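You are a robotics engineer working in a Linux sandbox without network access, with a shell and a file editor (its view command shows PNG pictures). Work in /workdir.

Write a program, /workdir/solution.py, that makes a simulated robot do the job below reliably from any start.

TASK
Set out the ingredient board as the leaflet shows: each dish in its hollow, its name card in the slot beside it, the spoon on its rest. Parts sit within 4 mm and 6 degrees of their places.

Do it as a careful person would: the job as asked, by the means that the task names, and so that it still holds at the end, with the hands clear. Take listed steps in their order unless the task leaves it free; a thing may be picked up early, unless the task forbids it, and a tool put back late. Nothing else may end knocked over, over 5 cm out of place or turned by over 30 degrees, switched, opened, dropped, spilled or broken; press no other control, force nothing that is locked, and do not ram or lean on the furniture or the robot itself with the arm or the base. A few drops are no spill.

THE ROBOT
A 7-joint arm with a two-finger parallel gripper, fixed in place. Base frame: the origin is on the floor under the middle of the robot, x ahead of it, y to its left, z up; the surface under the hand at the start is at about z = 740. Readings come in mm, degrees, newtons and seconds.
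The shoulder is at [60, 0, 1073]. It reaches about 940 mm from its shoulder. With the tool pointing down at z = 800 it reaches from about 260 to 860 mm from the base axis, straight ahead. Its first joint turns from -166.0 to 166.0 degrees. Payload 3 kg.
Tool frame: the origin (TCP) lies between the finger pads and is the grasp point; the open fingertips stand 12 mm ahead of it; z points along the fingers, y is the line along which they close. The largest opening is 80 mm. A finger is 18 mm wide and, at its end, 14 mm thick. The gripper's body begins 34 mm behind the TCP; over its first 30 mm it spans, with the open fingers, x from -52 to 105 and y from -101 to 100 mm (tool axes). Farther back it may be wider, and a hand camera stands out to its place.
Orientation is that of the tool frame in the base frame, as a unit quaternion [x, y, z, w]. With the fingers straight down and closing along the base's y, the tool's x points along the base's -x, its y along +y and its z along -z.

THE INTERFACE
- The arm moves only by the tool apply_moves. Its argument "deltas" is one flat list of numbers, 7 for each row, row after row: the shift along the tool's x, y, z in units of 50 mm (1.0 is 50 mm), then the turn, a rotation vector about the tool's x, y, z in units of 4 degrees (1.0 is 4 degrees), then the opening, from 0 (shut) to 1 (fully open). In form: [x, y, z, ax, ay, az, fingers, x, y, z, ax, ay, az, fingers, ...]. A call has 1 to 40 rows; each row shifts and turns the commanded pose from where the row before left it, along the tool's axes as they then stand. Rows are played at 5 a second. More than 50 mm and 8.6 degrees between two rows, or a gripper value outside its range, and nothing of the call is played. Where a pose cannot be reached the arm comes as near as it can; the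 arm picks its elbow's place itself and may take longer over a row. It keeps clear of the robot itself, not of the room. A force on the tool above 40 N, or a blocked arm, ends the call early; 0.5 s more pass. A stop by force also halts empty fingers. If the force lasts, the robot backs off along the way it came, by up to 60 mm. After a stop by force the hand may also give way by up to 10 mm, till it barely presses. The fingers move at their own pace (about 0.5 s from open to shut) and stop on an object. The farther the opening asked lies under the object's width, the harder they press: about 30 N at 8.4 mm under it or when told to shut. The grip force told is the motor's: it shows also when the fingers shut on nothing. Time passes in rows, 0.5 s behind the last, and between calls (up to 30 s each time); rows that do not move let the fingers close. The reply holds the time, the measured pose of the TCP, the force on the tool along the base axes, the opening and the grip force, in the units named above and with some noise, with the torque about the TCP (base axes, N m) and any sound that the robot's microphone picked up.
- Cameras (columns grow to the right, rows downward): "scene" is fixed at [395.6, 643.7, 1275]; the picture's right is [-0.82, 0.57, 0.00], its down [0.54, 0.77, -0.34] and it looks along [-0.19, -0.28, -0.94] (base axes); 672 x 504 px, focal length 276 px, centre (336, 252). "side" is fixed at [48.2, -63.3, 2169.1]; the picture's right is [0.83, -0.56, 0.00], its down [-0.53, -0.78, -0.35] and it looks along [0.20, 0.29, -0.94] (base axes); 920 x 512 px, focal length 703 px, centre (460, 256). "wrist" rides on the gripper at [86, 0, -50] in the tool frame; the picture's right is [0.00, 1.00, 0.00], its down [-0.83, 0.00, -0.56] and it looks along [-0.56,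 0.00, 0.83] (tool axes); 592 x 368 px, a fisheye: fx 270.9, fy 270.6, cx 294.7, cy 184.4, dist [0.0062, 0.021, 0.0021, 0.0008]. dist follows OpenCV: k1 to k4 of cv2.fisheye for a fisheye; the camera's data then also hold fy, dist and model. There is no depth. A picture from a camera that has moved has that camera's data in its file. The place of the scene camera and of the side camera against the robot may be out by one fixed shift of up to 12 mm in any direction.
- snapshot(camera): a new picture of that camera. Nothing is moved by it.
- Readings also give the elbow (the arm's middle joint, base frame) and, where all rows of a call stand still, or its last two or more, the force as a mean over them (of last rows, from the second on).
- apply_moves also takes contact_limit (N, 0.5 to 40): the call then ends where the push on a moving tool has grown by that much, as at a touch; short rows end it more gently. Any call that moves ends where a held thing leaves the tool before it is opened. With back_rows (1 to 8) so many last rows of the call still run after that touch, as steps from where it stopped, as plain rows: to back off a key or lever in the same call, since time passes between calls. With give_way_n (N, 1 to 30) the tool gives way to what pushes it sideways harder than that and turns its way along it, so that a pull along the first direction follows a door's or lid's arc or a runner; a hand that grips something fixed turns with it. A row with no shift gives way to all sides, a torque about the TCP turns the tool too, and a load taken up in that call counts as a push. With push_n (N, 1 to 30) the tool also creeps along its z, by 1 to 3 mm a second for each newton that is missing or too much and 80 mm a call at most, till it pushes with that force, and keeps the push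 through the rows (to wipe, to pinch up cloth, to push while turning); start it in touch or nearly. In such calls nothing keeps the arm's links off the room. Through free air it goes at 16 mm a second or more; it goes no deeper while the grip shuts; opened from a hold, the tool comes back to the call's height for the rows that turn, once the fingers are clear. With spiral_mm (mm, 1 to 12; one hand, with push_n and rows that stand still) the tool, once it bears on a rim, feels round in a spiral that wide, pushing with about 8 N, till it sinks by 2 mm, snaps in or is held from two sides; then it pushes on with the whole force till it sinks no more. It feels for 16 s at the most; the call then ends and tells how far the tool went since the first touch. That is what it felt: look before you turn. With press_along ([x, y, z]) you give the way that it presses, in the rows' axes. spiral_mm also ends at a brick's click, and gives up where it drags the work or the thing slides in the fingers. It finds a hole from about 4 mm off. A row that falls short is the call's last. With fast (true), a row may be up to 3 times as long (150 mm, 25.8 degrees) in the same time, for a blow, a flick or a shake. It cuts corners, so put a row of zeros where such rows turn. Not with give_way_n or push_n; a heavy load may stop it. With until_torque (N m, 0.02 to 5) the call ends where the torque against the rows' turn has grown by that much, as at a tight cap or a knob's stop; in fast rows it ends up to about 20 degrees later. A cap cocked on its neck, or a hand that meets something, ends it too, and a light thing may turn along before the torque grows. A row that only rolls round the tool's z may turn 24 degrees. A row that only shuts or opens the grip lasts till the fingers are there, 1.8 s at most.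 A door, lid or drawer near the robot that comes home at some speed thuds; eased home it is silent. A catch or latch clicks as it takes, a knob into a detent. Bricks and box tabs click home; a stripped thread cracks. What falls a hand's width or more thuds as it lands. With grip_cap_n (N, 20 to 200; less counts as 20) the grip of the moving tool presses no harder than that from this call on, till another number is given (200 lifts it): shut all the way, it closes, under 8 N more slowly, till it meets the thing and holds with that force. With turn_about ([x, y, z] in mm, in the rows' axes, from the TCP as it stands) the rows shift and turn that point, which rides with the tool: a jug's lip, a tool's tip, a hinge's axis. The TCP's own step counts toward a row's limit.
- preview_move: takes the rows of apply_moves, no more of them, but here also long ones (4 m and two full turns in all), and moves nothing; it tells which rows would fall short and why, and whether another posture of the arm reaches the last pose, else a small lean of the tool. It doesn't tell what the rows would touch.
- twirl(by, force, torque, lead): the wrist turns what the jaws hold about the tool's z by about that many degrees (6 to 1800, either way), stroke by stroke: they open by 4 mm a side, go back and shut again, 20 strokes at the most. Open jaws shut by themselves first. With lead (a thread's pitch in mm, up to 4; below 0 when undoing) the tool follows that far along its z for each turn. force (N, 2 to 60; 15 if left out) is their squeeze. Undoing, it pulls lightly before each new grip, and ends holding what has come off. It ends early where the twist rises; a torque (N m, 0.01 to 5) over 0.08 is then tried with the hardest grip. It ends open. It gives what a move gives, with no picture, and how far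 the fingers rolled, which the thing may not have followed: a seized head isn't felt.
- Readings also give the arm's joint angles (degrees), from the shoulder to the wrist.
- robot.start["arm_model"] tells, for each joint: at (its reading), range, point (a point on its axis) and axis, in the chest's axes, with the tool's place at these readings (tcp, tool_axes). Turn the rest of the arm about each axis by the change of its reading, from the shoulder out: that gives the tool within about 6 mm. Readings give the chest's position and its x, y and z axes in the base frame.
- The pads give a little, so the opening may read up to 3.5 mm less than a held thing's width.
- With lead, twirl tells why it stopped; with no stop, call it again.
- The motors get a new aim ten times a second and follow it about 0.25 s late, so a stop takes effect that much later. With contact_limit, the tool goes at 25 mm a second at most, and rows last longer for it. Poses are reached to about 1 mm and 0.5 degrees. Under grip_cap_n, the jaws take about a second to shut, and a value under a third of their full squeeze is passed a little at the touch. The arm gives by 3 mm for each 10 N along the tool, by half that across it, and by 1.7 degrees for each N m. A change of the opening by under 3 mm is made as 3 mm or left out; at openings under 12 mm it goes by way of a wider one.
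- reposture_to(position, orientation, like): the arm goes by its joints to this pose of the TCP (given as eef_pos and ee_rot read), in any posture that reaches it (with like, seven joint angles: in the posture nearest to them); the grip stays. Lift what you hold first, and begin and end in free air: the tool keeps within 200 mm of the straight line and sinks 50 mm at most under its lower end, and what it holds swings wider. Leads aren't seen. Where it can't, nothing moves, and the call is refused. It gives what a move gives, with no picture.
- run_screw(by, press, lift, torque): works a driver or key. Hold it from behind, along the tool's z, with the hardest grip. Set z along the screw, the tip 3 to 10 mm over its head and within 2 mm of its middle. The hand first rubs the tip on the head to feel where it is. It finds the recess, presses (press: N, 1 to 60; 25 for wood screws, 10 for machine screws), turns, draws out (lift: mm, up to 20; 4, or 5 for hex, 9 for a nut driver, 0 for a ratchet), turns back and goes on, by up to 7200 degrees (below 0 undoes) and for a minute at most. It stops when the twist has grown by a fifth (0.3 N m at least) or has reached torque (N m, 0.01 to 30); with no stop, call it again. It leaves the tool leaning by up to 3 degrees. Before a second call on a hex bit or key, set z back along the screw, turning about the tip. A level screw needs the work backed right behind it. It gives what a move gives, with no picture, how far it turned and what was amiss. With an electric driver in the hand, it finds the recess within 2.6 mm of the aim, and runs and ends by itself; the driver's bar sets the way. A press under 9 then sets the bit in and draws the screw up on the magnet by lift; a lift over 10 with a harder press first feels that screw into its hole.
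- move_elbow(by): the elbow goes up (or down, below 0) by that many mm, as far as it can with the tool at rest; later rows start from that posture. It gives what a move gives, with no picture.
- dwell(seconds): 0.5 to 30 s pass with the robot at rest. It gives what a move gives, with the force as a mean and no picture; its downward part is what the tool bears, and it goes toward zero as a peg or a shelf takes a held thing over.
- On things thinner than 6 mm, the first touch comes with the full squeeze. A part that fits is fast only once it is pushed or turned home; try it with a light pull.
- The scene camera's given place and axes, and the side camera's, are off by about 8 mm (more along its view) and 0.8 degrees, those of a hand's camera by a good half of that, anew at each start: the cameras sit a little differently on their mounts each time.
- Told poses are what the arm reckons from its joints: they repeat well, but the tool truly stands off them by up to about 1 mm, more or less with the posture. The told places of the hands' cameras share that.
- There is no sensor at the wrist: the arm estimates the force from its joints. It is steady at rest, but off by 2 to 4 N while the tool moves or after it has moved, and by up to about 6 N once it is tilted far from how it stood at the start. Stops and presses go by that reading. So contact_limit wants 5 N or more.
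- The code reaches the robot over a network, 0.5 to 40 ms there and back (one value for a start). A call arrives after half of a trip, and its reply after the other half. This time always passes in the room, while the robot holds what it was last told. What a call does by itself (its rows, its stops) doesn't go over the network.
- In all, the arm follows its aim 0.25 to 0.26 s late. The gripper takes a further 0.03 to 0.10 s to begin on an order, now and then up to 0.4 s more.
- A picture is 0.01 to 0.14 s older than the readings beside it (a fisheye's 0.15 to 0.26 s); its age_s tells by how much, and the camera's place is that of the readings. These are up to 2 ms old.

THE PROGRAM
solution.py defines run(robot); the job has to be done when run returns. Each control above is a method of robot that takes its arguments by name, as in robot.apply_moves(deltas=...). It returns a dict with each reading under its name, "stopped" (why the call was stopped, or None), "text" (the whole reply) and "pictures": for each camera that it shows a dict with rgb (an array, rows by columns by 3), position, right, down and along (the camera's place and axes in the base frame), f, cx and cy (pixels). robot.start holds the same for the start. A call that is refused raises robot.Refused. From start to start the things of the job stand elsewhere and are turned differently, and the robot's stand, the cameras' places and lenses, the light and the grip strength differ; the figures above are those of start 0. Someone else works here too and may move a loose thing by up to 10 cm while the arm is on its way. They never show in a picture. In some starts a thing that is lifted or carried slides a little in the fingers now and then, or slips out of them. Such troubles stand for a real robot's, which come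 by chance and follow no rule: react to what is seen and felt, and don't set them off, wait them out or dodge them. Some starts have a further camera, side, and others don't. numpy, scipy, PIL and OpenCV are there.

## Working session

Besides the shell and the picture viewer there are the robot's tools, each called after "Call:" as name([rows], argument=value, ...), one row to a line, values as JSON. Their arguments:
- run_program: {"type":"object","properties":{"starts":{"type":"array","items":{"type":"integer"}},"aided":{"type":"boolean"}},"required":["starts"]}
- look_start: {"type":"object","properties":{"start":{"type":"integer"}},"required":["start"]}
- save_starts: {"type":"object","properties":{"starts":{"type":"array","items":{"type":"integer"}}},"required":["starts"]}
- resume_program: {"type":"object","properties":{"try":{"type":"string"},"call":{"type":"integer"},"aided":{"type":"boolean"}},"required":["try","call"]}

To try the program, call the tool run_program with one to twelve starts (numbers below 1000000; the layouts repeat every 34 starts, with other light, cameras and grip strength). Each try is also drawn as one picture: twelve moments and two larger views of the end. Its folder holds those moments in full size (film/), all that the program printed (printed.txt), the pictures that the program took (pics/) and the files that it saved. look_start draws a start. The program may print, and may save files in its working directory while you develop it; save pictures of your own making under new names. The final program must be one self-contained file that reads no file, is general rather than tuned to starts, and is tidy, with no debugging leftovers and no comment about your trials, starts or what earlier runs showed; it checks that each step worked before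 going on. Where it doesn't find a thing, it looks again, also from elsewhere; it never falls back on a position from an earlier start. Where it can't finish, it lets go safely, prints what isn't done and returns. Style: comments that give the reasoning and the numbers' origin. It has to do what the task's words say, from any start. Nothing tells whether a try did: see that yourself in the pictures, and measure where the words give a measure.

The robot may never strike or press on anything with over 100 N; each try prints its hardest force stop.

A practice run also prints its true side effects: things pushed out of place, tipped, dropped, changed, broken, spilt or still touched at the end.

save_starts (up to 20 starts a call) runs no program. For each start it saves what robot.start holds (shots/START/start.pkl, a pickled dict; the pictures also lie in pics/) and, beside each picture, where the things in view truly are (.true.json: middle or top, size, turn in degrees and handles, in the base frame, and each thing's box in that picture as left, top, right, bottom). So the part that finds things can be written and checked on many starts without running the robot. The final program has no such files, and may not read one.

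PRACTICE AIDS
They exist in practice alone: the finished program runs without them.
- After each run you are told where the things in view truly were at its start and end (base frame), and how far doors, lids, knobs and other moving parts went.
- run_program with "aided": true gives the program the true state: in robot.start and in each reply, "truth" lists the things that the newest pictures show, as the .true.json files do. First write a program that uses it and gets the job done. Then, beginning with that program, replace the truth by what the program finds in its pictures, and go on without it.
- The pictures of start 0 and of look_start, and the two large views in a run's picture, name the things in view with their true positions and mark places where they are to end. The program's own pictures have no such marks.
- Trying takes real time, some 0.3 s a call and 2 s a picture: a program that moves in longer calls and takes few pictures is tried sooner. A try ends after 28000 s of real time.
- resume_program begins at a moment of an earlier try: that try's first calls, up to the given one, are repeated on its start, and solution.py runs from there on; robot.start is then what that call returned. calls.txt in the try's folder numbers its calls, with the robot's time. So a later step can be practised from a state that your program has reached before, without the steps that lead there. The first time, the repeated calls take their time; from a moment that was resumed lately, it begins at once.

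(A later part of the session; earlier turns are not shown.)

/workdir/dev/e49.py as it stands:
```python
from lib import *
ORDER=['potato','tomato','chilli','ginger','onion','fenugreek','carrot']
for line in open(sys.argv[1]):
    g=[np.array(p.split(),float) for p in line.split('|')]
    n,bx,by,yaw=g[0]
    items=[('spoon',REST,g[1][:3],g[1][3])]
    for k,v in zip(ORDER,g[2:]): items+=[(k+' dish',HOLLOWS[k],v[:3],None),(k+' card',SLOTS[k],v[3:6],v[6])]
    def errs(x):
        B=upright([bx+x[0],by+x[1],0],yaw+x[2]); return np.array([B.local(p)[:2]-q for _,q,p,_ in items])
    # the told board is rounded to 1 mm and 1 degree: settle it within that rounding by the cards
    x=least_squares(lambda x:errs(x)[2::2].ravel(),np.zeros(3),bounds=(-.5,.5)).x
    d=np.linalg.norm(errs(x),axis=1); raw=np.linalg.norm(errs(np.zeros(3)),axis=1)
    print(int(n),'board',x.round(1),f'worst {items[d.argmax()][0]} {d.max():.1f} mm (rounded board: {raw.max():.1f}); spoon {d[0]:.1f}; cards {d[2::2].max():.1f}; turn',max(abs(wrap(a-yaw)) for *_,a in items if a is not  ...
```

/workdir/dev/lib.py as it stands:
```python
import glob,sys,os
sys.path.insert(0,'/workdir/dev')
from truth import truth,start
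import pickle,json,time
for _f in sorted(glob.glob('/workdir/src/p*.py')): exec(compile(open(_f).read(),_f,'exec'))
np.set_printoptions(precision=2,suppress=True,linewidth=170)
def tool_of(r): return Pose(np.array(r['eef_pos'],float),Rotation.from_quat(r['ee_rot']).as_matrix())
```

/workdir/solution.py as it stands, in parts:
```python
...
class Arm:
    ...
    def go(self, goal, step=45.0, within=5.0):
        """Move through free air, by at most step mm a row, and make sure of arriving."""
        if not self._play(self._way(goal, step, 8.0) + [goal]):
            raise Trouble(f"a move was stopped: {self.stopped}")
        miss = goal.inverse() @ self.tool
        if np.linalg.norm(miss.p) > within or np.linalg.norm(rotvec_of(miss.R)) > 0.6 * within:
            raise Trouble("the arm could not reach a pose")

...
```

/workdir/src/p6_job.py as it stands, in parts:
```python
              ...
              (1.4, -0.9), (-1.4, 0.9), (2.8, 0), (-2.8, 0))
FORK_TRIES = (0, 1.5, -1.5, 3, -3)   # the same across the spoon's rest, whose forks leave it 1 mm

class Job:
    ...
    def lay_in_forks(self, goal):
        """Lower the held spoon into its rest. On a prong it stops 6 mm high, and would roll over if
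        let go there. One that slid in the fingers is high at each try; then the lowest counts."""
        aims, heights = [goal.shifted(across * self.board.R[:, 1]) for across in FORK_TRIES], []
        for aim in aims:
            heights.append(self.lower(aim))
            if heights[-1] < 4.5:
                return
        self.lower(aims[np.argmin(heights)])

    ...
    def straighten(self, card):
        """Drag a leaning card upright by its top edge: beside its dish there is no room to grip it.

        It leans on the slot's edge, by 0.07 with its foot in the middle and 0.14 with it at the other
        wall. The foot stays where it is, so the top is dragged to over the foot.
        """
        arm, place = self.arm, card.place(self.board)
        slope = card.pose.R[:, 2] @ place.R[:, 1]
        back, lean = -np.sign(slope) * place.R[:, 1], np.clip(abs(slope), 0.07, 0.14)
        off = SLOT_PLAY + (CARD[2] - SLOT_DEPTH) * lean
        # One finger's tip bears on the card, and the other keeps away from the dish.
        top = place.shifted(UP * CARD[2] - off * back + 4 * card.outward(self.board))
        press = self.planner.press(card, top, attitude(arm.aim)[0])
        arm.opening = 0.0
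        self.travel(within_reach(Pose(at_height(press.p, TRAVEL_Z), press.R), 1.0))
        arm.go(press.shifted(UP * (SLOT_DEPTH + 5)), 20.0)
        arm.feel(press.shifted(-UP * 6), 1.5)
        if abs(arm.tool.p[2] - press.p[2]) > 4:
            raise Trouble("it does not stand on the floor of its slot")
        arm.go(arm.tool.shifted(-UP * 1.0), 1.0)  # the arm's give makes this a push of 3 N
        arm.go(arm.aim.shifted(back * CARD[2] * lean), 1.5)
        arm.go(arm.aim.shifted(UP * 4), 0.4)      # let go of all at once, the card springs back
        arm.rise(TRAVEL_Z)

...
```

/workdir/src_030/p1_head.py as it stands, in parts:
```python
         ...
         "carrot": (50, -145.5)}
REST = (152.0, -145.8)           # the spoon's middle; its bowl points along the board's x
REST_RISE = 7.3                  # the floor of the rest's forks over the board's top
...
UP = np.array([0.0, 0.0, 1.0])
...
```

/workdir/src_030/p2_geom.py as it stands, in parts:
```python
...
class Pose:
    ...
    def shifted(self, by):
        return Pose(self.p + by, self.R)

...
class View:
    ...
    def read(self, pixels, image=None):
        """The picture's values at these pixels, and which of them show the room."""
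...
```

```bash
cd /workdir; python - <<'E'
p='src/p6_job.py'; s=open(p).read()
s=s.replace("FORK_TRIES = (0, 1.5, -1.5, 3, -3)   # the same across the spoon's rest, whose forks leave it 1 mm","FORK_TRIES = (0, 2, -2)          # the same across the spoon's rest, whose forks leave it 1.5 mm")
s=s.replace('''        """Lower the held spoon into its rest. On a prong it stops 6 mm high, and would roll over if
        let go there. One that slid in the fingers is high at each try; then the lowest counts."""''','''        """Lower the held spoon into its rest. On a prong it stops 6 mm high, and may roll over if let
        go there. One that slid in the fingers is high at each try; then the lowest counts."""''')
s=s.replace("if heights[-1] < 4.5:","if heights[-1] < 3.5:")
s=s.replace("arm.go(arm.aim.shifted(UP * 4), 0.4)      # let go of all at once, the card springs back","arm.go(arm.aim.shifted(UP * 4), 0.4)      # freed all at once, the card would spring back")
open(p,'w').write(s)
p='src/p1_head.py'; s=open(p).read()
s=s.replace("REST = (152.0, -145.8) ","REST = (152.0, -145.4) ")
open(p,'w').write(s)
E
./build.sh; cat src/p2_geom.py; grep -n -i -E "truth|pickle|open\(|print\(|todo|debug|start [0-9]|trial|runs" solution.py; python -m pyflakes solution.py 2>/dev/null; awk 'length>120' solution.py | wc -l
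```

```text
1583 solution.py

# ---------------------------------------------------------------------------------------------
# Geometry and cameras
# ---------------------------------------------------------------------------------------------

def wrap(angle):
    return (angle + 180.0) % 360.0 - 180.0


def level(angle):
    """The horizontal unit vector at this angle from the base's x."""
    return np.array([np.cos(np.radians(angle)), np.sin(np.radians(angle)), 0.0])


def angle_of(vector):
    return float(np.degrees(np.arctan2(vector[1], vector[0])))


def turn(rotvec):
    return Rotation.from_rotvec(np.asarray(rotvec, float), degrees=True).as_matrix()


def rotvec_of(matrix):
    return Rotation.from_matrix(matrix).as_rotvec(degrees=True)


def at_height(point, z):
    return np.array([point[0], point[1], z], float)


@dataclass
class Pose:
    """A frame: its origin p, and its axes as the columns of R."""
    p: np.ndarray
    R: np.ndarray

    def __matmul__(self, other):
        return Pose(self.p + self.R @ other.p, self.R @ other.R)

    def inverse(self):
        return Pose(-self.R.T @ self.p, self.R.T)

    def point(self, local):
        return self.p + np.asarray(local, float) @ self.R.T

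    def local(self, point):
        return (np.asarray(point, float) - self.p) @ self.R

    def shifted(self, by):
        return Pose(self.p + by, self.R)

    def nudged(self, step):
        """Moved by three shifts and three turns along its own axes."""
        return self @ Pose(np.asarray(step[:3], float), turn(step[3:6]))

    @property
    def yaw(self):
        return angle_of(self.R[:, 0])

    @property
    def tilt(self):
        return float(np.degrees(np.arccos(min(1.0, abs(self.R[2, 2])))))


def upright(point, yaw=0.0):
    return Pose(np.asarray(point, float), turn(UP * yaw))


def pointing_down(heading, pitch=0.0):
    """Fingers down, with the hand camera behind them looking toward heading. A pitch raises the
    camera's side of the hand; at 34 degrees the camera looks straight down."""
    return turn(UP * heading) @ turn([0, pitch, 0]) @ np.diag([-1.0, 1.0, -1.0])


def leaning(R, toward, angle):
    """R leant so that downward fingers point by this angle toward a horizontal direction."""
    return turn(np.cross(toward, UP) * angle) @ R


def bearing(point):
    """The direction of a point as seen from the shoulder."""
    return angle_of(point - SHOULDER)


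def finger_corners(side, opening):
    """A finger in the tool's axes: 14 mm thick over its pad, flaring to 27 mm at the body."""
    return np.array([[x, side * (opening / 2 + y), z] for x in (-9.5, 9.5)
                     for y, z in ((0, 12), (14, 12), (15, -6), (27, -24), (27, -34), (0, -34))])


class View:
    """One picture with its camera. A hand camera's view also has the tool's pose and opening."""

    def __init__(self, picture, tool=None, opening=FULL_OPENING, board_hue=(0.0, 0.0)):
        self.rgb = np.asarray(picture["rgb"], np.float32)
        u, _, vt = np.linalg.svd(np.array([picture[k] for k in ("right", "down", "along")], float).T)
        self.told = Pose(np.array(picture["position"], float), u @ vt)
        self.focal = np.array([picture["f"], picture.get("fy", picture["f"])])
        self.centre = np.array([picture["cx"], picture["cy"]])
        self.fisheye = np.array(picture["dist"]) if picture.get("model") == "fisheye" else None
        self.tool, self.opening, self.board_hue = tool, opening, np.float32(board_hue)
        self.mount(np.zeros(6))

    def mount(self, error):
        """Allow for the camera sitting off its told place (shifts and turns in its own axes)."""
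        self.pose = self.told.nudged(error)
        self._open = None
        return self

    @cached_property
    def shade(self):
        """The logarithm of the brightness."""
        return np.log(self.rgb.max(-1) + 6.0)

    @cached_property
    def hue(self):
        return hues(cv2.GaussianBlur(self.rgb, (0, 0), 0.7)) - self.board_hue

    def project(self, points, pose=None):
        q = (pose or self.pose).local(points)
        if self.fisheye is None:
            return self.centre + self.focal * q[..., :2] / np.maximum(q[..., 2:], 1e-3)
        r = np.hypot(q[..., 0], q[..., 1]) + 1e-9
        theta = np.arctan2(r, q[..., 2])
        bent = theta * np.polyval([*self.fisheye[::-1], 1.0], theta ** 2)
        return self.centre + self.focal * q[..., :2] * (bent / r)[..., None]

    def _open_pixels(self):
        """The pixels that show the room: inside the lens's circle and not hidden by the hand."""
        if self._open is None:
            rows, cols = self.rgb.shape[:2]
            mask = np.zeros((rows, cols), np.uint8)
            mask[3:-3, 3:-3] = 1
            if self.tool is not None:
                v, u = np.mgrid[:rows, :cols]
                mask[np.hypot(u - self.centre[0], v - self.centre[1]) > 1.07 * self.focal[0]] = 0
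                hand = np.zeros_like(mask)
                edge = np.linspace(-101, 101, 15)
                body = [[x, y, -34.0] for x, ys in ((22, edge), (-52, edge[::-1])) for y in ys]
                cv2.fillPoly(hand, [self.project(self.tool.point(body)).round().astype(np.int32)], 1)
                for side in (-1, 1):
                    pixels = self.project(self.tool.point(finger_corners(side, self.opening)))
                    cv2.fillConvexPoly(hand, cv2.convexHull(pixels.round().astype(np.int32)), 1)
                mask[cv2.dilate(hand, np.ones((9, 9), np.uint8)) > 0] = 0
            self._open = mask
        return self._open

    def read(self, pixels, image=None):
        """The picture's values at these pixels, and which of them show the room."""
        shape = pixels.shape[:-1]
        flat = pixels.reshape(-1, 2).astype(np.float32)
        count = len(flat)
        grid = np.zeros((-(-count // 1000) * 1000, 2), np.float32)  # remap wants a 2-D map
        grid[:count] = np.clip(flat, -10, 10000)
        grid = grid.reshape(-1, 1000, 2)
        image = self.rgb if image is None else image
        values = cv2.remap(image, grid, None, cv2.INTER_LINEAR).reshape(-1, *image.shape[2:])[:count]
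        seen = cv2.remap(self._open_pixels(), grid, None, cv2.INTER_NEAREST).ravel()[:count] > 0
        return values.reshape(shape + image.shape[2:]), seen.reshape(shape)

    def sample(self, points, image=None):
        return self.read(self.project(points), image)

    def plan(self, frame, half_x, half_y, step, image=None):
        """The picture laid onto a frame's xy plane; rows run along y and columns along x."""
        return self.sample(frame.point(plan_grid(half_x, half_y, step)), image)


def plan_grid(half_x, half_y, step):
    x, y = np.meshgrid(*(np.arange(-round(h / step), round(h / step) + 1) * step
                         for h in (half_x, half_y)))
    return np.stack([x, y, np.zeros_like(x)], -1)


def plan_point(shape, index, step):
    """The place, in the plan's own frame, of a plan's (row, column)."""
    return np.array([index[1] - shape[1] // 2, index[0] - shape[0] // 2, 0.0]) * step


def peak(score):
    return np.unravel_index(int(np.argmax(score)), score.shape)


def hues(rgb):
    """log(red/green) and log(green/blue): shade leaves them alone, a colour cast only shifts them."""
    logs = np.log(np.asarray(rgb, np.float32) + 4.0)
    return np.stack([logs[..., 0] - logs[..., 1], logs[..., 1] - logs[..., 2]], -1)

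739:            trials = change + np.vstack([np.zeros(6), random.normal(size=(700, 6)) * spread * scale])
740:            index = np.clip(trials @ levers.T, -15, 15) / PROFILE_STEP + len(places) // 2
743:            best = np.argmax(support - 0.006 * (((move + trials) / np.maximum(spread, 1e-9)) ** 2).sum(1))
744:            change = trials[best]
1342:                print(f"{thing.label}: {trouble}")
1569:                    print(f"{thing.label}: {trouble}")
1579:        print(f"Stopped: {trouble}")
1583:    print("Not in place: " + ", ".join(left) if left else "The board is set out.")
0
```

Call:
run_program(starts=[1043,1044,1045,1046,1047,1048,1049,1050,1051,1052,1053,1054])

```text
start 1043: the program ran to its end; ended at 694 s after 479 calls; force stops 0; side effects: none; picture: runs/035_start1043/film.png
truly, at the start (base frame, mm): ingredient board middle [364.0, 389.0, 756.0], turned -44.0 degrees; pointing spoon middle [101.0, 566.0, 754.0], turned 41.0 degrees; potato portion dish middle [154.0, 785.0, 771.0], turned -49.0 degrees; potato name card middle [534.0, 142.0, 765.0], turned -45.0 degrees; tomato portion dish middle [675.0, 103.0, 765.0], turned -45.0 degrees; tomato name card middle [664.0, 272.0, 765.0], turned -45.0 degrees; chilli portion dish middle [289.0, 733.0, 765.0], turned 135.0 degrees; chilli name card middle [599.0, 207.0, 765.0], turned -45.0 degrees; ginger portion dish middle [583.0, 38.0, 765.0], turned 97.0 degrees; ginger name card middle [501.0, 110.0, 765.0], turned -45.0 degrees; onion portion dish middle [186.0, 647.0, 765.0], turned -49.0 degrees; onion name card middle [697.0, 305.0, 765.0], turned -45.0 degrees; fenugreek portion dish middle [766.0, 193.0, 771.0], turned -45.0 degrees; fenugreek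 name card middle [631.0, 240.0, 765.0], turned -45.0 degrees; carrot portion dish middle [-2.0, 683.0, 771.0], turned -50.0 degrees; carrot name card middle [566.0, 175.0, 765.0], turned -45.0 degrees
truly, at the end (base frame, mm): ingredient board middle [364.0, 389.0, 756.0], turned -44.0 degrees; pointing spoon middle [372.0, 179.0, 768.0], turned -44.0 degrees; potato portion dish middle [406.0, 433.0, 775.0], turned -49.0 degrees; potato name card middle [465.0, 493.0, 769.0], turned -44.0 degrees; tomato portion dish middle [334.0, 539.0, 769.0], turned -45.0 degrees; tomato name card middle [375.0, 580.0, 769.0], turned -44.0 degrees; chilli portion dish middle [516.0, 364.0, 769.0], turned 135.0 degrees; chilli name card middle [556.0, 407.0, 769.0], turned -44.0 degrees; ginger portion dish middle [245.0, 501.0, 769.0], turned 96.0 degrees; ginger name card middle [192.0, 464.0, 769.0], turned -44.0 degrees; onion portion dish middle [482.0, 273.0, 769.0], turned -48.0 degrees; onion name card middle [446.0, 220.0, 769.0], turned -44.0 degrees; fenugreek portion dish middle [270.0, 390.0, 775.0], turned -45.0 degrees; fenugreek name card middle [224.0, 322.0, 769.0], turned -44.0 degrees; carrot portion dish middle [369.0, 294.0, 775.0], turned -71.0 degrees; carrot name card middle [299.0, 250.0, 769.0], turned -44.0 degrees
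The board is set out.

start 1044: the program ran to its end; ended at 642 s after 444 calls; force stops 0; side effects: none; picture: runs/035_start1044/film.png
truly, at the start (base frame, mm): ingredient board middle [480.0, 357.0, 756.0], turned -45.0 degrees; pointing spoon middle [216.0, 544.0, 754.0], turned 41.0 degrees; potato portion dish middle [240.0, 774.0, 771.0], turned 30.0 degrees; potato name card middle [640.0, 107.0, 765.0], turned -45.0 degrees; tomato portion dish middle [770.0, 87.0, 765.0], turned -124.0 degrees; tomato name card middle [770.0, 237.0, 765.0], turned -45.0 degrees; chilli portion dish middle [383.0, 695.0, 765.0], turned -49.0 degrees; chilli name card middle [705.0, 172.0, 765.0], turned -45.0 degrees; ginger portion dish middle [718.0, -33.0, 765.0], turned -137.0 degrees; ginger name card middle [607.0, 74.0, 765.0], turned -45.0 degrees; onion portion dish middle [301.0, 626.0, 765.0], turned -49.0 degrees; onion name card middle [803.0, 269.0, 765.0], turned -45.0 degrees; fenugreek portion dish middle [872.0, 158.0, 771.0], turned -45.0 degrees; fenugreek name card middle [738.0, 204.0, 765.0], turned -45.0 degrees; carrot portion dish middle [91.0, 641.0, 771.0], turned -130.0 degrees; carrot name card middle [672.0, 139.0, 765.0], turned -45.0 degrees
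truly, at the end (base frame, mm): ingredient board middle [480.0, 357.0, 756.0], turned -45.0 degrees; pointing spoon middle [483.0, 147.0, 768.0], turned -45.0 degrees; potato portion dish middle [521.0, 398.0, 775.0], turned 33.0 degrees; potato name card middle [583.0, 459.0, 769.0], turned -45.0 degrees; tomato portion dish middle [452.0, 507.0, 769.0], turned -124.0 degrees; tomato name card middle [494.0, 547.0, 769.0], turned -45.0 degrees; chilli portion dish middle [631.0, 329.0, 769.0], turned -19.0 degrees; chilli name card middle [672.0, 370.0, 769.0], turned -45.0 degrees; ginger portion dish middle [361.0, 470.0, 769.0], turned -137.0 degrees; ginger name card middle [310.0, 433.0, 769.0], turned -45.0 degrees; onion portion dish middle [595.0, 237.0, 769.0], turned -49.0 degrees; onion name card middle [557.0, 186.0, 769.0], turned -45.0 degrees; fenugreek portion dish middle [384.0, 359.0, 775.0], turned -42.0 degrees; fenugreek name card middle [339.0, 291.0, 769.0], turned -45.0 degrees; carrot portion dish middle [482.0, 260.0, 775.0], turned -128.0 degrees; carrot name card middle [412.0, 218.0, 769.0], turned -45.0 degrees
fenugreek dish: a move was stopped: stopped in row 7: the held thing left the tool; the commanded pose is now the measured one
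The board is set out.

start 1045: the program ran to its end; ended at 627 s after 439 calls; force stops 0; side effects: none; picture: runs/035_start1045/film.png
truly, at the start (base frame, mm): ingredient board middle [657.0, 25.0, 756.0], turned -92.0 degrees; pointing spoon middle [563.0, 328.0, 754.0], turned 1.0 degrees; potato portion dish middle [746.0, 461.0, 771.0], turned -89.0 degrees; potato name card middle [578.0, -277.0, 765.0], turned -90.0 degrees; tomato portion dish middle [651.0, -370.0, 765.0], turned -131.0 degrees; tomato name card middle [762.0, -277.0, 765.0], turned -90.0 degrees; chilli portion dish middle [788.0, 334.0, 765.0], turned -89.0 degrees; chilli name card middle [670.0, -277.0, 765.0], turned -90.0 degrees; ginger portion dish middle [519.0, -389.0, 765.0], turned -36.0 degrees; ginger name card middle [532.0, -277.0, 765.0], turned -90.0 degrees; onion portion dish middle [681.0, 335.0, 765.0], turned -89.0 degrees; onion name card middle [808.0, -277.0, 765.0], turned -90.0 degrees; fenugreek portion dish middle [778.0, -405.0, 771.0], turned -90.0 degrees; fenugreek name card middle [716.0, -277.0, 765.0], turned -90.0 degrees; carrot portion dish middle [540.0, 487.0, 771.0], turned -66.0 degrees; carrot name card middle [624.0, -277.0, 765.0], turned -90.0 degrees
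truly, at the end (base frame, mm): ingredient board middle [657.0, 25.0, 756.0], turned -92.0 degrees; pointing spoon middle [505.0, -123.0, 768.0], turned -92.0 degrees; potato portion dish middle [715.0, 23.0, 775.0], turned -87.0 degrees; potato name card middle [802.0, 20.0, 769.0], turned -92.0 degrees; tomato portion dish middle [748.0, 147.0, 769.0], turned -130.0 degrees; tomato name card middle [806.0, 144.0, 769.0], turned -92.0 degrees; chilli portion dish middle [739.0, -105.0, 769.0], turned -76.0 degrees; chilli name card middle [796.0, -106.0, 769.0], turned -92.0 degrees; ginger portion dish middle [660.0, 188.0, 769.0], turned -35.0 degrees; ginger name card middle [597.0, 201.0, 769.0], turned -92.0 degrees; onion portion dish middle [647.0, -140.0, 769.0], turned -89.0 degrees; onion name card middle [584.0, -148.0, 769.0], turned -92.0 degrees; fenugreek portion dish middle [592.0, 96.0, 775.0], turned -93.0 degrees; fenugreek name card middle [512.0, 84.0, 769.0], turned -92.0 degrees; carrot portion dish middle [589.0, -41.0, 775.0], turned -77.0 degrees; carrot name card middle [509.0, -20.0, 769.0], turned -92.0 degrees
chilli dish: it is not where it was
The board is set out.

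start 1046: the program ran to its end; ended at 637 s after 448 calls; force stops 0; side effects: none; picture: runs/035_start1046/film.png
truly, at the start (base frame, mm): ingredient board middle [626.0, -122.0, 756.0], turned -89.0 degrees; pointing spoon middle [517.0, 186.0, 754.0], turned 0.0 degrees; potato portion dish middle [702.0, 316.0, 771.0], turned -90.0 degrees; potato name card middle [528.0, -427.0, 765.0], turned -90.0 degrees; tomato portion dish middle [590.0, -547.0, 765.0], turned 54.0 degrees; tomato name card middle [712.0, -427.0, 765.0], turned -90.0 degrees; chilli portion dish middle [742.0, 189.0, 765.0], turned -90.0 degrees; chilli name card middle [620.0, -427.0, 765.0], turned -90.0 degrees; ginger portion dish middle [469.0, -529.0, 765.0], turned 145.0 degrees; ginger name card middle [482.0, -427.0, 765.0], turned -90.0 degrees; onion portion dish middle [635.0, 191.0, 765.0], turned -90.0 degrees; onion name card middle [758.0, -427.0, 765.0], turned -90.0 degrees; fenugreek portion dish middle [728.0, -555.0, 771.0], turned -90.0 degrees; fenugreek name card middle [666.0, -427.0, 765.0], turned -90.0 degrees; carrot portion dish middle [503.0, 333.0, 771.0], turned -153.0 degrees; carrot name card middle [574.0, -427.0, 765.0], turned -90.0 degrees
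truly, at the end (base frame, mm): ingredient board middle [626.0, -122.0, 756.0], turned -89.0 degrees; pointing spoon middle [483.0, -277.0, 768.0], turned -89.0 degrees; potato portion dish middle [685.0, -119.0, 775.0], turned -87.0 degrees; potato name card middle [771.0, -119.0, 769.0], turned -89.0 degrees; tomato portion dish middle [710.0, 6.0, 769.0], turned 56.0 degrees; tomato name card middle [768.0, 5.0, 769.0], turned -89.0 degrees; chilli portion dish middle [716.0, -245.0, 769.0], turned -90.0 degrees; chilli name card middle [774.0, -245.0, 769.0], turned -89.0 degrees; ginger portion dish middle [619.0, 43.0, 769.0], turned 146.0 degrees; ginger name card middle [557.0, 52.0, 769.0], turned -89.0 degrees; onion portion dish middle [625.0, -286.0, 769.0], turned -91.0 degrees; onion name card middle [564.0, -297.0, 769.0], turned -89.0 degrees; fenugreek portion dish middle [560.0, -53.0, 775.0], turned -94.0 degrees; fenugreek name card middle [479.0, -70.0, 769.0], turned -89.0 degrees; carrot portion dish middle [563.0, -192.0, 775.0], turned -152.0 degrees; carrot name card middle [481.0, -175.0, 769.0], turned -89.0 degrees
fenugreek dish: it is not where it was
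The board is set out.

start 1047: the program ran to its end; ended at 629 s after 435 calls; force stops 0; side effects: none; picture: runs/035_start1047/film.png
truly, at the start (base frame, mm): ingredient board middle [440.0, 328.0, 756.0], turned -49.0 degrees; pointing spoon middle [169.0, 497.0, 754.0], turned 46.0 degrees; potato portion dish middle [166.0, 707.0, 771.0], turned -43.0 degrees; potato name card middle [605.0, 71.0, 765.0], turned -45.0 degrees; tomato portion dish middle [729.0, 50.0, 765.0], turned -47.0 degrees; tomato name card middle [735.0, 202.0, 765.0], turned -45.0 degrees; chilli portion dish middle [324.0, 661.0, 765.0], turned -44.0 degrees; chilli name card middle [670.0, 136.0, 765.0], turned -45.0 degrees; ginger portion dish middle [681.0, -66.0, 765.0], turned -136.0 degrees; ginger name card middle [572.0, 39.0, 765.0], turned -45.0 degrees; onion portion dish middle [248.0, 585.0, 765.0], turned -44.0 degrees; onion name card middle [767.0, 234.0, 765.0], turned -45.0 degrees; fenugreek portion dish middle [837.0, 122.0, 771.0], turned -45.0 degrees; fenugreek name card middle [702.0, 169.0, 765.0], turned -45.0 degrees; carrot portion dish middle [43.0, 578.0, 771.0], turned -96.0 degrees; carrot name card middle [637.0, 104.0, 765.0], turned -45.0 degrees
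truly, at the end (base frame, mm): ingredient board middle [440.0, 328.0, 756.0], turned -49.0 degrees; pointing spoon middle [430.0, 118.0, 768.0], turned -49.0 degrees; potato portion dish middle [484.0, 366.0, 775.0], turned -45.0 degrees; potato name card middle [551.0, 423.0, 769.0], turned -49.0 degrees; tomato portion dish middle [424.0, 479.0, 769.0], turned -46.0 degrees; tomato name card middle [468.0, 518.0, 769.0], turned -49.0 degrees; chilli portion dish middle [588.0, 290.0, 769.0], turned -5.0 degrees; chilli name card middle [632.0, 328.0, 769.0], turned -49.0 degrees; ginger portion dish middle [330.0, 450.0, 769.0], turned -136.0 degrees; ginger name card middle [277.0, 417.0, 769.0], turned -49.0 degrees; onion portion dish middle [545.0, 200.0, 769.0], turned -43.0 degrees; onion name card middle [504.0, 153.0, 769.0], turned -49.0 degrees; fenugreek portion dish middle [344.0, 336.0, 775.0], turned -47.0 degrees; fenugreek name card middle [295.0, 273.0, 769.0], turned -49.0 degrees; carrot portion dish middle [435.0, 234.0, 775.0], turned -95.0 degrees; carrot name card middle [364.0, 195.0, 769.0], turned -49.0 degrees
The board is set out.

start 1048: the program ran to its end; ended at 703 s after 488 calls; force stops 0; side effects: none; picture: runs/035_start1048/film.png
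truly, at the start (base frame, mm): ingredient board middle [541.0, 431.0, 756.0], turned -44.0 degrees; pointing spoon middle [246.0, 560.0, 754.0], turned 45.0 degrees; potato portion dish middle [273.0, 815.0, 771.0], turned 124.0 degrees; potato name card middle [675.0, 142.0, 765.0], turned -45.0 degrees; tomato portion dish middle [817.0, 103.0, 765.0], turned -45.0 degrees; tomato name card middle [805.0, 272.0, 765.0], turned -45.0 degrees; chilli portion dish middle [403.0, 721.0, 765.0], turned -45.0 degrees; chilli name card middle [740.0, 207.0, 765.0], turned -45.0 degrees; ginger portion dish middle [733.0, 54.0, 765.0], turned -128.0 degrees; ginger name card middle [643.0, 110.0, 765.0], turned -45.0 degrees; onion portion dish middle [326.0, 647.0, 765.0], turned -45.0 degrees; onion name card middle [838.0, 305.0, 765.0], turned -45.0 degrees; fenugreek portion dish middle [907.0, 193.0, 771.0], turned -45.0 degrees; fenugreek name card middle [773.0, 240.0, 765.0], turned -45.0 degrees; carrot portion dish middle [135.0, 618.0, 771.0], turned -107.0 degrees; carrot name card middle [708.0, 175.0, 765.0], turned -45.0 degrees
truly, at the end (base frame, mm): ingredient board middle [541.0, 431.0, 756.0], turned -44.0 degrees; pointing spoon middle [549.0, 220.0, 768.0], turned -44.0 degrees; potato portion dish middle [582.0, 472.0, 775.0], turned 123.0 degrees; potato name card middle [642.0, 535.0, 769.0], turned -44.0 degrees; tomato portion dish middle [511.0, 581.0, 769.0], turned -47.0 degrees; tomato name card middle [552.0, 623.0, 769.0], turned -44.0 degrees; chilli portion dish middle [690.0, 408.0, 769.0], turned -47.0 degrees; chilli name card middle [732.0, 448.0, 769.0], turned -44.0 degrees; ginger portion dish middle [420.0, 542.0,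 769.0], turned -130.0 degrees; ginger name card middle [369.0, 504.0, 769.0], turned -44.0 degrees; onion portion dish middle [657.0, 314.0, 769.0], turned -41.0 degrees; onion name card middle [621.0, 262.0, 769.0], turned -44.0 degrees; fenugreek portion dish middle [446.0, 433.0, 775.0], turned -42.0 degrees; fenugreek name card middle [400.0, 364.0, 769.0], turned -44.0 degrees; carrot portion dish middle [544.0, 336.0, 775.0], turned -107.0 degrees; carrot name card middle [475.0, 291.0, 769.0], turned -44.0 degrees
potato dish: a move was stopped: stopped in row 7: the held thing left the tool; the commanded pose is now the measured one
potato dish: a move was stopped: stopped in row 6: the held thing left the tool; the commanded pose is now the measured one
fenugreek dish: a move was stopped: stopped in row 8: the held thing left the tool; the commanded pose is now the measured one
The board is set out.

start 1049: the program ran to its end; ended at 599 s after 414 calls; force stops 0; side effects: none; picture: runs/035_start1049/film.png
truly, at the start (base frame, mm): ingredient board middle [447.0, 275.0, 756.0], turned -45.0 degrees; pointing spoon middle [177.0, 447.0, 754.0], turned 41.0 degrees; potato portion dish middle [197.0, 676.0, 771.0], turned -8.0 degrees; potato name card middle [605.0, 1.0, 765.0], turned -45.0 degrees; tomato portion dish middle [766.0, -76.0, 765.0], turned 130.0 degrees; tomato name card middle [735.0, 131.0, 765.0], turned -45.0 degrees; chilli portion dish middle [344.0, 598.0, 765.0], turned -49.0 degrees; chilli name card middle [670.0, 66.0, 765.0], turned -45.0 degrees; ginger portion dish middle [635.0, -117.0, 765.0], turned 103.0 degrees; ginger name card middle [572.0, -32.0, 765.0], turned -45.0 degrees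; onion portion dish middle [262.0, 528.0, 765.0], turned -49.0 degrees; onion name card middle [767.0, 163.0, 765.0], turned -45.0 degrees; fenugreek portion dish middle [836.0, 52.0, 771.0], turned -45.0 degrees; fenugreek name card middle [702.0, 98.0, 765.0], turned -45.0 degrees; carrot portion dish middle [76.0, 518.0, 771.0], turned 0.0 degrees; carrot name card middle [637.0, 33.0, 765.0], turned -45.0 degrees
truly, at the end (base frame, mm): ingredient board middle [447.0, 275.0, 756.0], turned -45.0 degrees; pointing spoon middle [450.0, 64.0, 768.0], turned -45.0 degrees; potato portion dish middle [490.0, 317.0, 775.0], turned -9.0 degrees; potato name card middle [549.0, 377.0, 769.0], turned -45.0 degrees; tomato portion dish middle [420.0, 425.0, 769.0], turned 129.0 degrees; tomato name card middle [461.0, 467.0, 769.0], turned -45.0 degrees; chilli portion dish middle [598.0, 247.0, 769.0], turned -51.0 degrees; chilli name card middle [638.0, 288.0, 769.0], turned -45.0 degrees; ginger portion dish middle [329.0, 388.0, 769.0], turned 102.0 degrees; ginger name card middle [276.0, 353.0, 769.0], turned -45.0 degrees; onion portion dish middle [560.0, 156.0, 769.0], turned -49.0 degrees; onion name card middle [523.0, 104.0, 769.0], turned -45.0 degrees; fenugreek portion dish middle [352.0, 277.0, 775.0], turned -26.0 degrees; fenugreek name card middle [304.0, 211.0, 769.0], turned -45.0 degrees; carrot portion dish middle [448.0, 179.0, 775.0], turned -1.0 degrees; carrot name card middle [378.0, 137.0, 769.0], turned -45.0 degrees
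The board is set out.

start 1050: the program ran to its end; ended at 587 s after 407 calls; force stops 0; side effects: none; picture: runs/035_start1050/film.png
truly, at the start (base frame, mm): ingredient board middle [474.0, 361.0, 756.0], turned -43.0 degrees; pointing spoon middle [153.0, 495.0, 754.0], turned 41.0 degrees; potato portion dish middle [182.0, 724.0, 771.0], turned -49.0 degrees; potato name card middle [606.0, 86.0, 765.0], turned -45.0 degrees; tomato portion dish middle [747.0, 46.0, 765.0], turned -45.0 degrees; tomato name card middle [736.0, 216.0, 765.0], turned -45.0 degrees; chilli portion dish middle [319.0, 646.0, 765.0], turned -49.0 degrees; chilli name card middle [671.0, 151.0, 765.0], turned -45.0 degrees; ginger portion dish middle [654.0, -14.0, 765.0], turned 17.0 degrees; ginger name card middle [573.0, 54.0, 765.0], turned -45.0 degrees; onion portion dish middle [238.0, 577.0, 765.0], turned -49.0 degrees; onion name card middle [769.0, 249.0, 765.0], turned -45.0 degrees; fenugreek portion dish middle [838.0, 137.0, 771.0], turned -45.0 degrees; fenugreek name card middle [704.0, 184.0, 765.0], turned -45.0 degrees; carrot portion dish middle [70.0, 570.0, 771.0], turned 135.0 degrees; carrot name card middle [638.0, 119.0, 765.0], turned -45.0 degrees
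truly, at the end (base frame, mm): ingredient board middle [474.0, 361.0, 756.0], turned -43.0 degrees; pointing spoon middle [484.0, 150.0, 768.0], turned -43.0 degrees; potato portion dish middle [514.0, 404.0, 775.0], turned -51.0 degrees; potato name card middle [573.0, 466.0, 769.0], turned -44.0 degrees; tomato portion dish middle [443.0, 509.0, 769.0], turned -46.0 degrees; tomato name card middle [483.0, 552.0, 769.0], turned -44.0 degrees; chilli portion dish middle [625.0, 338.0, 769.0], turned -18.0 degrees; chilli name card middle [664.0, 380.0, 769.0], turned -44.0 degrees; ginger portion dish middle [353.0, 472.0, 769.0], turned 19.0 degrees; ginger name card middle [302.0, 432.0, 769.0], turned -44.0 degrees; onion portion dish middle [590.0, 245.0, 769.0], turned -48.0 degrees; onion name card middle [555.0, 193.0, 769.0], turned -43.0 degrees; fenugreek portion dish middle [379.0, 361.0, 775.0], turned -45.0 degrees; fenugreek name card middle [333.0, 292.0, 769.0], turned -43.0 degrees; carrot portion dish middle [478.0, 266.0, 775.0], turned 134.0 degrees; carrot name card middle [410.0, 220.0, 769.0], turned -44.0 degrees
The board is set out.

start 1051: the program ran to its end; ended at 601 s after 418 calls; force stops 0; side effects: none; picture: runs/035_start1051/film.png
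truly, at the start (base frame, mm): ingredient board middle [466.0, 436.0, 756.0], turned -47.0 degrees; pointing spoon middle [170.0, 578.0, 754.0], turned 44.0 degrees; potato portion dish middle [214.0, 800.0, 771.0], turned -46.0 degrees; potato name card middle [615.0, 165.0, 765.0], turned -44.0 degrees; tomato portion dish middle [757.0, 128.0, 765.0], turned -44.0 degrees; tomato name card middle [743.0, 298.0, 765.0], turned -44.0 degrees; chilli portion dish middle [330.0, 736.0, 765.0], turned -46.0 degrees; chilli name card middle [679.0, 232.0, 765.0], turned -44.0 degrees; ginger portion dish middle [654.0, 59.0, 765.0], turned 13.0 degrees; ginger name card middle [583.0, 132.0, 765.0], turned -44.0 degrees; onion portion dish middle [252.0, 663.0, 765.0], turned -46.0 degrees; onion name card middle [775.0, 331.0, 765.0], turned -44.0 degrees; fenugreek portion dish middle [846.0, 220.0, 771.0], turned -44.0 degrees; fenugreek name card middle [711.0, 265.0, 765.0], turned -44.0 degrees; carrot portion dish middle [50.0, 652.0, 771.0], turned -50.0 degrees; carrot name card middle [647.0, 198.0, 765.0], turned -44.0 degrees
truly, at the end (base frame, mm): ingredient board middle [466.0, 436.0, 756.0], turned -47.0 degrees; pointing spoon middle [463.0, 226.0, 768.0], turned -47.0 degrees; potato portion dish middle [509.0, 479.0, 775.0], turned -44.0 degrees; potato name card middle [572.0, 535.0, 769.0], turned -47.0 degrees; tomato portion dish middle [444.0, 588.0, 769.0], turned -45.0 degrees; tomato name card middle [487.0, 626.0, 769.0], turned -47.0 degrees; chilli portion dish middle [615.0, 404.0, 769.0], turned -36.0 degrees; chilli name card middle [657.0, 442.0, 769.0], turned -47.0 degrees; ginger portion dish middle [353.0, 555.0, 769.0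], turned 13.0 degrees; ginger name card middle [298.0, 520.0, 769.0], turned -47.0 degrees; onion portion dish middle [576.0, 315.0, 769.0], turned -48.0 degrees; onion name card middle [538.0, 264.0, 769.0], turned -47.0 degrees; fenugreek portion dish middle [370.0, 442.0, 775.0], turned -43.0 degrees; fenugreek name card middle [323.0, 377.0, 769.0], turned -47.0 degrees; carrot portion dish middle [465.0, 342.0, 775.0], turned -46.0 degrees; carrot name card middle [393.0, 301.0, 769.0], turned -47.0 degrees
The board is set out.

start 1052: the program ran to its end; ended at 671 s after 448 calls; force stops 0; side effects: none; picture: runs/035_start1052/film.png
truly, at the start (base frame, mm): ingredient board middle [440.0, 338.0, 756.0], turned 133.0 degrees; pointing spoon middle [175.0, 489.0, 754.0], turned 45.0 degrees; potato portion dish middle [214.0, 712.0, 771.0], turned -45.0 degrees; potato name card middle [605.0, 71.0, 765.0], turned -45.0 degrees; tomato portion dish middle [746.0, 32.0, 765.0], turned -45.0 degrees; tomato name card middle [735.0, 202.0, 765.0], turned -45.0 degrees; chilli portion dish middle [332.0, 651.0, 765.0], turned -45.0 degrees; chilli name card middle [670.0, 136.0, 765.0], turned -45.0 degrees; ginger portion dish middle [708.0, -62.0, 765.0], turned -39.0 degrees; ginger name card middle [572.0, 39.0, 765.0], turned -45.0 degrees; onion portion dish middle [255.0, 576.0, 765.0], turned -45.0 degrees; onion name card middle [767.0, 234.0, 765.0], turned -45.0 degrees; fenugreek portion dish middle [837.0, 122.0, 771.0], turned -45.0 degrees; fenugreek name card middle [702.0, 169.0, 765.0], turned -45.0 degrees; carrot portion dish middle [59.0, 594.0, 771.0], turned 66.0 degrees; carrot name card middle [637.0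, 104.0, 765.0], turned -45.0 degrees
truly, at the end (base frame, mm): ingredient board middle [440.0, 338.0, 756.0], turned 133.0 degrees; pointing spoon middle [443.0, 549.0, 768.0], turned 133.0 degrees; potato portion dish middle [396.0, 297.0, 775.0], turned -34.0 degrees; potato name card middle [335.0, 238.0, 769.0], turned 133.0 degrees; tomato portion dish middle [463.0, 188.0, 769.0], turned -43.0 degrees; tomato name card middle [419.0, 148.0, 769.0], turned 133.0 degrees; chilli portion dish middle [292.0, 370.0, 769.0], turned -46.0 degrees; chilli name card middle [249.0, 329.0, 769.0], turned 133.0 degrees; ginger portion dish middle [555.0, 220.0, 769.0], turned -39.0 degrees; ginger name card middle [608.0, 255.0, 769.0], turned 133.0 degrees; onion portion dish middle [331.0, 461.0, 769.0], turned -46.0 degrees; onion name card middle [370.0, 510.0, 769.0], turned 133.0 degrees; fenugreek portion dish middle [536.0, 334.0, 775.0], turned -45.0 degrees; fenugreek name card middle [585.0, 397.0, 769.0], turned 133.0 degrees; carrot portion dish middle [443.0, 434.0, 775.0], turned 69.0 degrees; carrot name card middle [513.0, 474.0, 769.0], turned 133.0 degrees
carrot dish: a move was stopped: stopped in row 8: the held thing left the tool; the commanded pose is now the measured one
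The board is set out.

start 1053: the program ran to its end; ended at 644 s after 442 calls; force stops 0; side effects: none; picture: runs/035_start1053/film.png
truly, at the start (base frame, mm): ingredient board middle [443.0, 394.0, 756.0], turned -47.0 degrees; pointing spoon middle [174.0, 560.0, 754.0], turned 43.0 degrees; potato portion dish middle [221.0, 782.0, 771.0], turned -47.0 degrees; potato name card middle [605.0, 142.0, 765.0], turned -45.0 degrees; tomato portion dish middle [779.0, 74.0, 765.0], turned -153.0 degrees; tomato name card middle [735.0, 272.0, 765.0], turned -45.0 degrees; chilli portion dish middle [337.0, 716.0, 765.0], turned -47.0 degrees; chilli name card middle [670.0, 207.0, 765.0], turned -45.0 degrees; ginger portion dish middle [687.0, 5.0, 765.0], turned -133.0 degrees; ginger name card middle [572.0, 110.0, 765.0], turned -45.0 degrees; onion portion dish middle [257.0, 645.0, 765.0], turned -47.0 degrees; onion name card middle [767.0, 305.0, 765.0], turned -45.0 degrees; fenugreek portion dish middle [837.0, 193.0, 771.0], turned -45.0 degrees; fenugreek name card middle [702.0, 240.0, 765.0], turned -45.0 degrees; carrot portion dish middle [79.0, 607.0, 771.0], turned 138.0 degrees; carrot name card middle [637.0, 175.0, 765.0], turned -45.0 degrees
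truly, at the end (base frame, mm): ingredient board middle [443.0, 394.0, 756.0], turned -47.0 degrees; pointing spoon middle [439.0, 184.0, 768.0], turned -48.0 degrees; potato portion dish middle [486.0, 434.0, 775.0], turned -49.0 degrees; potato name card middle [551.0, 492.0, 769.0], turned -47.0 degrees; tomato portion dish middle [423.0, 545.0, 769.0], turned -155.0 degrees; tomato name card middle [466.0, 584.0, 769.0], turned -48.0 degrees; chilli portion dish middle [592.0, 360.0, 769.0], turned -18.0 degrees; chilli name card middle [635.0, 399.0, 769.0], turned -48.0 degrees; ginger portion dish middle [330.0, 514.0, 769.0], turned -132.0 degrees; ginger name card middle [277.0, 477.0, 769.0], turned -47.0 degrees; onion portion dish middle [553.0, 271.0, 769.0], turned -48.0 degrees; onion name card middle [513.0, 221.0, 769.0], turned -48.0 degrees; fenugreek portion dish middle [348.0, 399.0, 775.0], turned -47.0 degrees; fenugreek name card middle [298.0, 336.0, 769.0], turned -47.0 degrees; carrot portion dish middle [442.0, 300.0, 775.0], turned 137.0 degrees; carrot name card middle [370.0, 258.0, 769.0], turned -48.0 degrees
The board is set out.

start 1054: the program ran to its end; ended at 680 s after 466 calls; force stops 0; side effects: none; picture: runs/035_start1054/film.png
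truly, at the start (base frame, mm): ingredient board middle [355.0, 391.0, 756.0], turned -48.0 degrees; pointing spoon middle [105.0, 560.0, 754.0], turned 45.0 degrees; potato portion dish middle [134.0, 805.0, 771.0], turned -134.0 degrees; potato name card middle [534.0, 142.0, 765.0], turned -45.0 degrees; tomato portion dish middle [646.0, 132.0, 765.0], turned -29.0 degrees; tomato name card middle [664.0, 272.0, 765.0], turned -45.0 degrees; chilli portion dish middle [274.0, 735.0, 765.0], turned -102.0 degrees; chilli name card middle [599.0, 207.0, 765.0], turned -45.0 degrees; ginger portion dish middle [602.0, -14.0, 765.0], turned -147.0 degrees; ginger name card middle [501.0, 110.0, 765.0], turned -45.0 degrees; onion portion dish middle [185.0, 647.0, 765.0], turned -45.0 degrees; onion name card middle [696.0, 305.0, 765.0], turned -45.0 degrees; fenugreek portion dish middle [766.0, 193.0, 771.0], turned -45.0 degrees; fenugreek name card middle [631.0, 240.0, 765.0], turned -45.0 degrees; carrot portion dish middle [23.0, 688.0, 771.0], turned -25.0 degrees; carrot name card middle [566.0, 175.0, 765.0], turned -45.0 degrees
truly, at the end (base frame, mm): ingredient board middle [355.0, 391.0, 756.0], turned -48.0 degrees; pointing spoon middle [350.0, 180.0, 768.0], turned -48.0 degrees; potato portion dish middle [399.0, 430.0, 775.0], turned -122.0 degrees; potato name card middle [462.0, 490.0, 769.0], turned -48.0 degrees; tomato portion dish middle [335.0, 542.0, 769.0], turned -30.0 degrees; tomato name card middle [378.0, 581.0, 769.0], turned -48.0 degrees; chilli portion dish middle [505.0, 357.0, 769.0], turned -103.0 degrees; chilli name card middle [547.0, 395.0, 769.0], turned -48.0 degrees; ginger portion dish middle [242.0, 509.0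, 769.0], turned -147.0 degrees; ginger name card middle [190.0, 476.0, 769.0], turned -48.0 degrees; onion portion dish middle [464.0, 268.0, 769.0], turned -48.0 degrees; onion name card middle [423.0, 218.0, 769.0], turned -48.0 degrees; fenugreek portion dish middle [261.0, 397.0, 775.0], turned -47.0 degrees; fenugreek name card middle [211.0, 333.0, 769.0], turned -48.0 degrees; carrot portion dish middle [352.0, 294.0, 775.0], turned -7.0 degrees; carrot name card middle [281.0, 255.0, 769.0], turned -48.0 degrees
tomato dish: it is not where it was
The board is set out.
```

```bash
cd /workdir; cp solution.py solution_035.py; rm -rf src_035; cp -r src src_035; cd dev; cat > ends035.txt <<'E'
1043 364 389 -44 | 372 179 768 -44 | 406 433 775 465 493 769 -44 | 334 539 769 375 580 769 -44 | 516 364 769 556 407 769 -44 | 245 501 769 192 464 769 -44 | 482 273 769 446 220 769 -44 | 270 390 775 224 322 769 -44 | 369 294 775 299 250 769 -44
1044 480 357 -45 | 483 147 768 -45 | 521 398 775 583 459 769 -45 | 452 507 769 494 547 769 -45 | 631 329 769 672 370 769 -45 | 361 470 769 310 433 769 -45 | 595 237 769 557 186 769 -45 | 384 359 775 339 291 769 -45 | 482 260 775 412 218 769 -45
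1045 657 25 -92 | 505 -123 768 -92 | 715 23 775 802 20 769 -92 | 748 147 769 806 144 769 -92 | 739 -105 769 796 -106 769 -92 | 660 188 769 597 201 769 -92 | 647 -140 769 584 -148 769 -92 | 592 96 775 512 84 769 -92 | 589 -41 775 509 -20 769 -92
1046 626 -122 -89 | 483 -277 768 -89 | 685 -119 775 771 -119 769 -89 | 710 6 769 768 5 769 -89 | 716 -245 769 774 -245 769 -89 | 619 43 769 557 52 769 -89 | 625 -286 769 564 -297 769 -89 | 560 -53 775 479 -70 769 -89 | 563 -192 775 481 -175 769 -89
1047 440 328 -49 | 430 118 768 -49 | 484 366 775 551 423 769 -49 | 424 479 769 468 518 769 -49 | 588 290 769 632 328 769 -49 | 330 450 769 277 417 769 -49 | 545 200 769 504 153 769 -49 | 344 336 775 295 273 769 -49 | 435 234 775 364 195 769 -49
1048 541 431 -44 | 549 220 768 -44 | 582 472 775 642 535 769 -44 | 511 581 769 552 623 769 -44 | 690 408 769 732 448 769 -44 | 420 542 769 369 504 769 -44 | 657 314 769 621 262 769 -44 | 446 433 775 400 364 769 -44 | 544 336 775 475 291 769 -44
1049 447 275 -45 | 450 64 768 -45 | 490 317 775 549 377 769 -45 | 420 425 769 461 467 769 -45 | 598 247 769 638 288 769 -45 | 329 388 769 276 353 769 -45 | 560 156 769 523 104 769 -45 | 352 277 775 304 211 769 -45 | 448 179 775 378 137 769 -45
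1050 474 361 -43 | 484 150 768 -43 | 514 404 775 573 466 769 -44 | 443 509 769 483 552 769 -44 | 625 338 769 664 380 769 -44 | 353 472 769 302 432 769 -44 | 590 245 769 555 193 769 -43 | 379 361 775 333 292 769 -43 | 478 266 775 410 220 769 -44
1051 466 436 -47 | 463 226 768 -47 | 509 479 775 572 535 769 -47 | 444 588 769 487 626 769 -47 | 615 404 769 657 442 769 -47 | 353 555 769 298 520 769 -47 | 576 315 769 538 264 769 -47 | 370 442 775 323 377 769 -47 | 465 342 775 393 301 769 -47
1052 440 338 133 | 443 549 768 133 | 396 297 775 335 238 769 133 | 463 188 769 419 148 769 133 | 292 370 769 249 329 769 133 | 555 220 769 608 255 769 133 | 331 461 769 370 510 769 133 | 536 334 775 585 397 769 133 | 443 434 775 513 474 769 133
1053 443 394 -47 | 439 184 768 -48 | 486 434 775 551 492 769 -47 | 423 545 769 466 584 769 -48 | 592 360 769 635 399 769 -48 | 330 514 769 277 477 769 -47 | 553 271 769 513 221 769 -48 | 348 399 775 298 336 769 -47 | 442 300 775 370 258 769 -48
1054 355 391 -48 | 350 180 768 -48 | 399 430 775 462 490 769 -48 | 335 542 769 378 581 769 -48 | 505 357 769 547 395 769 -48 | 242 509 769 190 476 769 -48 | 464 268 769 423 218 769 -48 | 261 397 775 211 333 769 -48 | 352 294 775 281 255 769 -48
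E
python e49.py ends035.txt; cat plain.py; cat e45.py; ls ../runs/035_start1048
```

```text
1043 board [ 0.3 -0.1  0.1] worst chilli dish 1.7 mm (rounded board: 1.8); spoon 1.0; cards 1.2; turn 0.0 z [768, 769, 775]
1044 board [ 0.  -0.5  0. ] worst spoon 1.9 mm (rounded board: 2.0); spoon 1.9; cards 1.4; turn 0.0 z [768, 769, 775]
1045 board [-0.5 -0.5 -0.1] worst chilli dish 1.7 mm (rounded board: 2.6); spoon 1.1; cards 1.4; turn 0.0 z [768, 769, 775]
1046 board [-0.3 -0.   0.1] worst fenugreek dish 2.0 mm (rounded board: 2.3); spoon 0.3; cards 1.3; turn 0.0 z [768, 769, 775]
1047 board [ 0.5 -0.3 -0.1] worst potato dish 2.1 mm (rounded board: 2.0); spoon 0.4; cards 1.5; turn 0.0 z [768, 769, 775]
1048 board [-0.4 -0.5 -0. ] worst fenugreek dish 2.0 mm (rounded board: 2.3); spoon 0.3; cards 1.0; turn 0.0 z [768, 769, 775]
1049 board [-0.5 -0.2 -0.2] worst ginger dish 1.5 mm (rounded board: 1.9); spoon 0.6; cards 1.3; turn 0.0 z [768, 769, 775]
1050 board [-0.5 -0.5 -0.4] worst tomato dish 1.3 mm (rounded board: 2.8); spoon 0.4; cards 1.3; turn 1.0 z [768, 769, 775]
1051 board [-0.2 -0.1 -0.1] worst potato dish 2.3 mm (rounded board: 2.3); spoon 0.4; cards 1.5; turn 0.0 z [768, 769, 775]
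1052 board [ 0.5 -0.2  0.1] worst tomato dish 2.2 mm (rounded board: 2.6); spoon 0.9; cards 1.2; turn 0.0 z [768, 769, 775]
1053 board [ 0.2 -0.5 -0.5] worst carrot dish 1.6 mm (rounded board: 2.8); spoon 0.8; cards 1.3; turn 1.0 z [768, 769, 775]
1054 board [-0.1 -0.3  0.3] worst carrot dish 1.8 mm (rounded board: 2.3); spoon 0.5; cards 1.6; turn 0.0 z [768, 769, 775]
from logs import *
# views of a run that has no spy log
_s=pickle.load(open('/workdir/shots/0/start.pkl','rb')); _v=View(_s['pictures']['wrist']); CAM=tool_of(_s).inverse()@_v.told
class J(Job):
    def __init__(s): s.not_there=[]; s.done=[]; s.cards=[Card(n) for n in NAMES]
class Plain:
    def __init__(s,run,board):
        s.run=run; s.m=np.zeros(6); s.hue=np.zeros(2)
        s.ns=sorted(int(os.path.basename(p).split('_')[0]) for p in glob.glob(f'/workdir/runs/{run}/pics/*_wrist.png'))[1:]
        V=[s.view(n) for n in s.ns[:6]]; B=match_slots(V[0],upright([board[0],board[1],BOARD_Z],board[2]))
        s.B,s.m,_=fit_board(V,B); rgb,seen=V[0].plan(s.B,200,150,4); s.hue=np.median(hues(rgb[seen]),0)
        s.job=J(); s.job.board=s.B
    def view(s,n,opening=80.0):
        f=f'/workdir/runs/{s.run}/pics/{n:03d}_wrist'; j=json.load(open(f+'.json')); j['rgb']=cv2.imread(f+'.png')[:,:,::-1]
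        return View(j,View(j).told@CAM.inverse(),opening,s.hue).mount(s.m)
from logs import *
for run in [r for a in sys.argv[1:] for r in runs(a)]:
    L=loadlog(run)
    for n in NAMES:
        k=n+' name card'; h=[]; last=None
        for e in L:
            q=e['T'].get(k)
            if q and k in e['seen'] and e['held']!=k and 766<q['centre'][2]<772 and q['tilt']!=last:
                last=q['tilt']; h.append((e['n'],round(e['clock']),e['tag'].replace('set_out/',''),q['tilt']))
        if h and h[-1][-1]>1: print(run,n,h)
calls.txt
film
film.png
pics
printed.txt
solution.py
```

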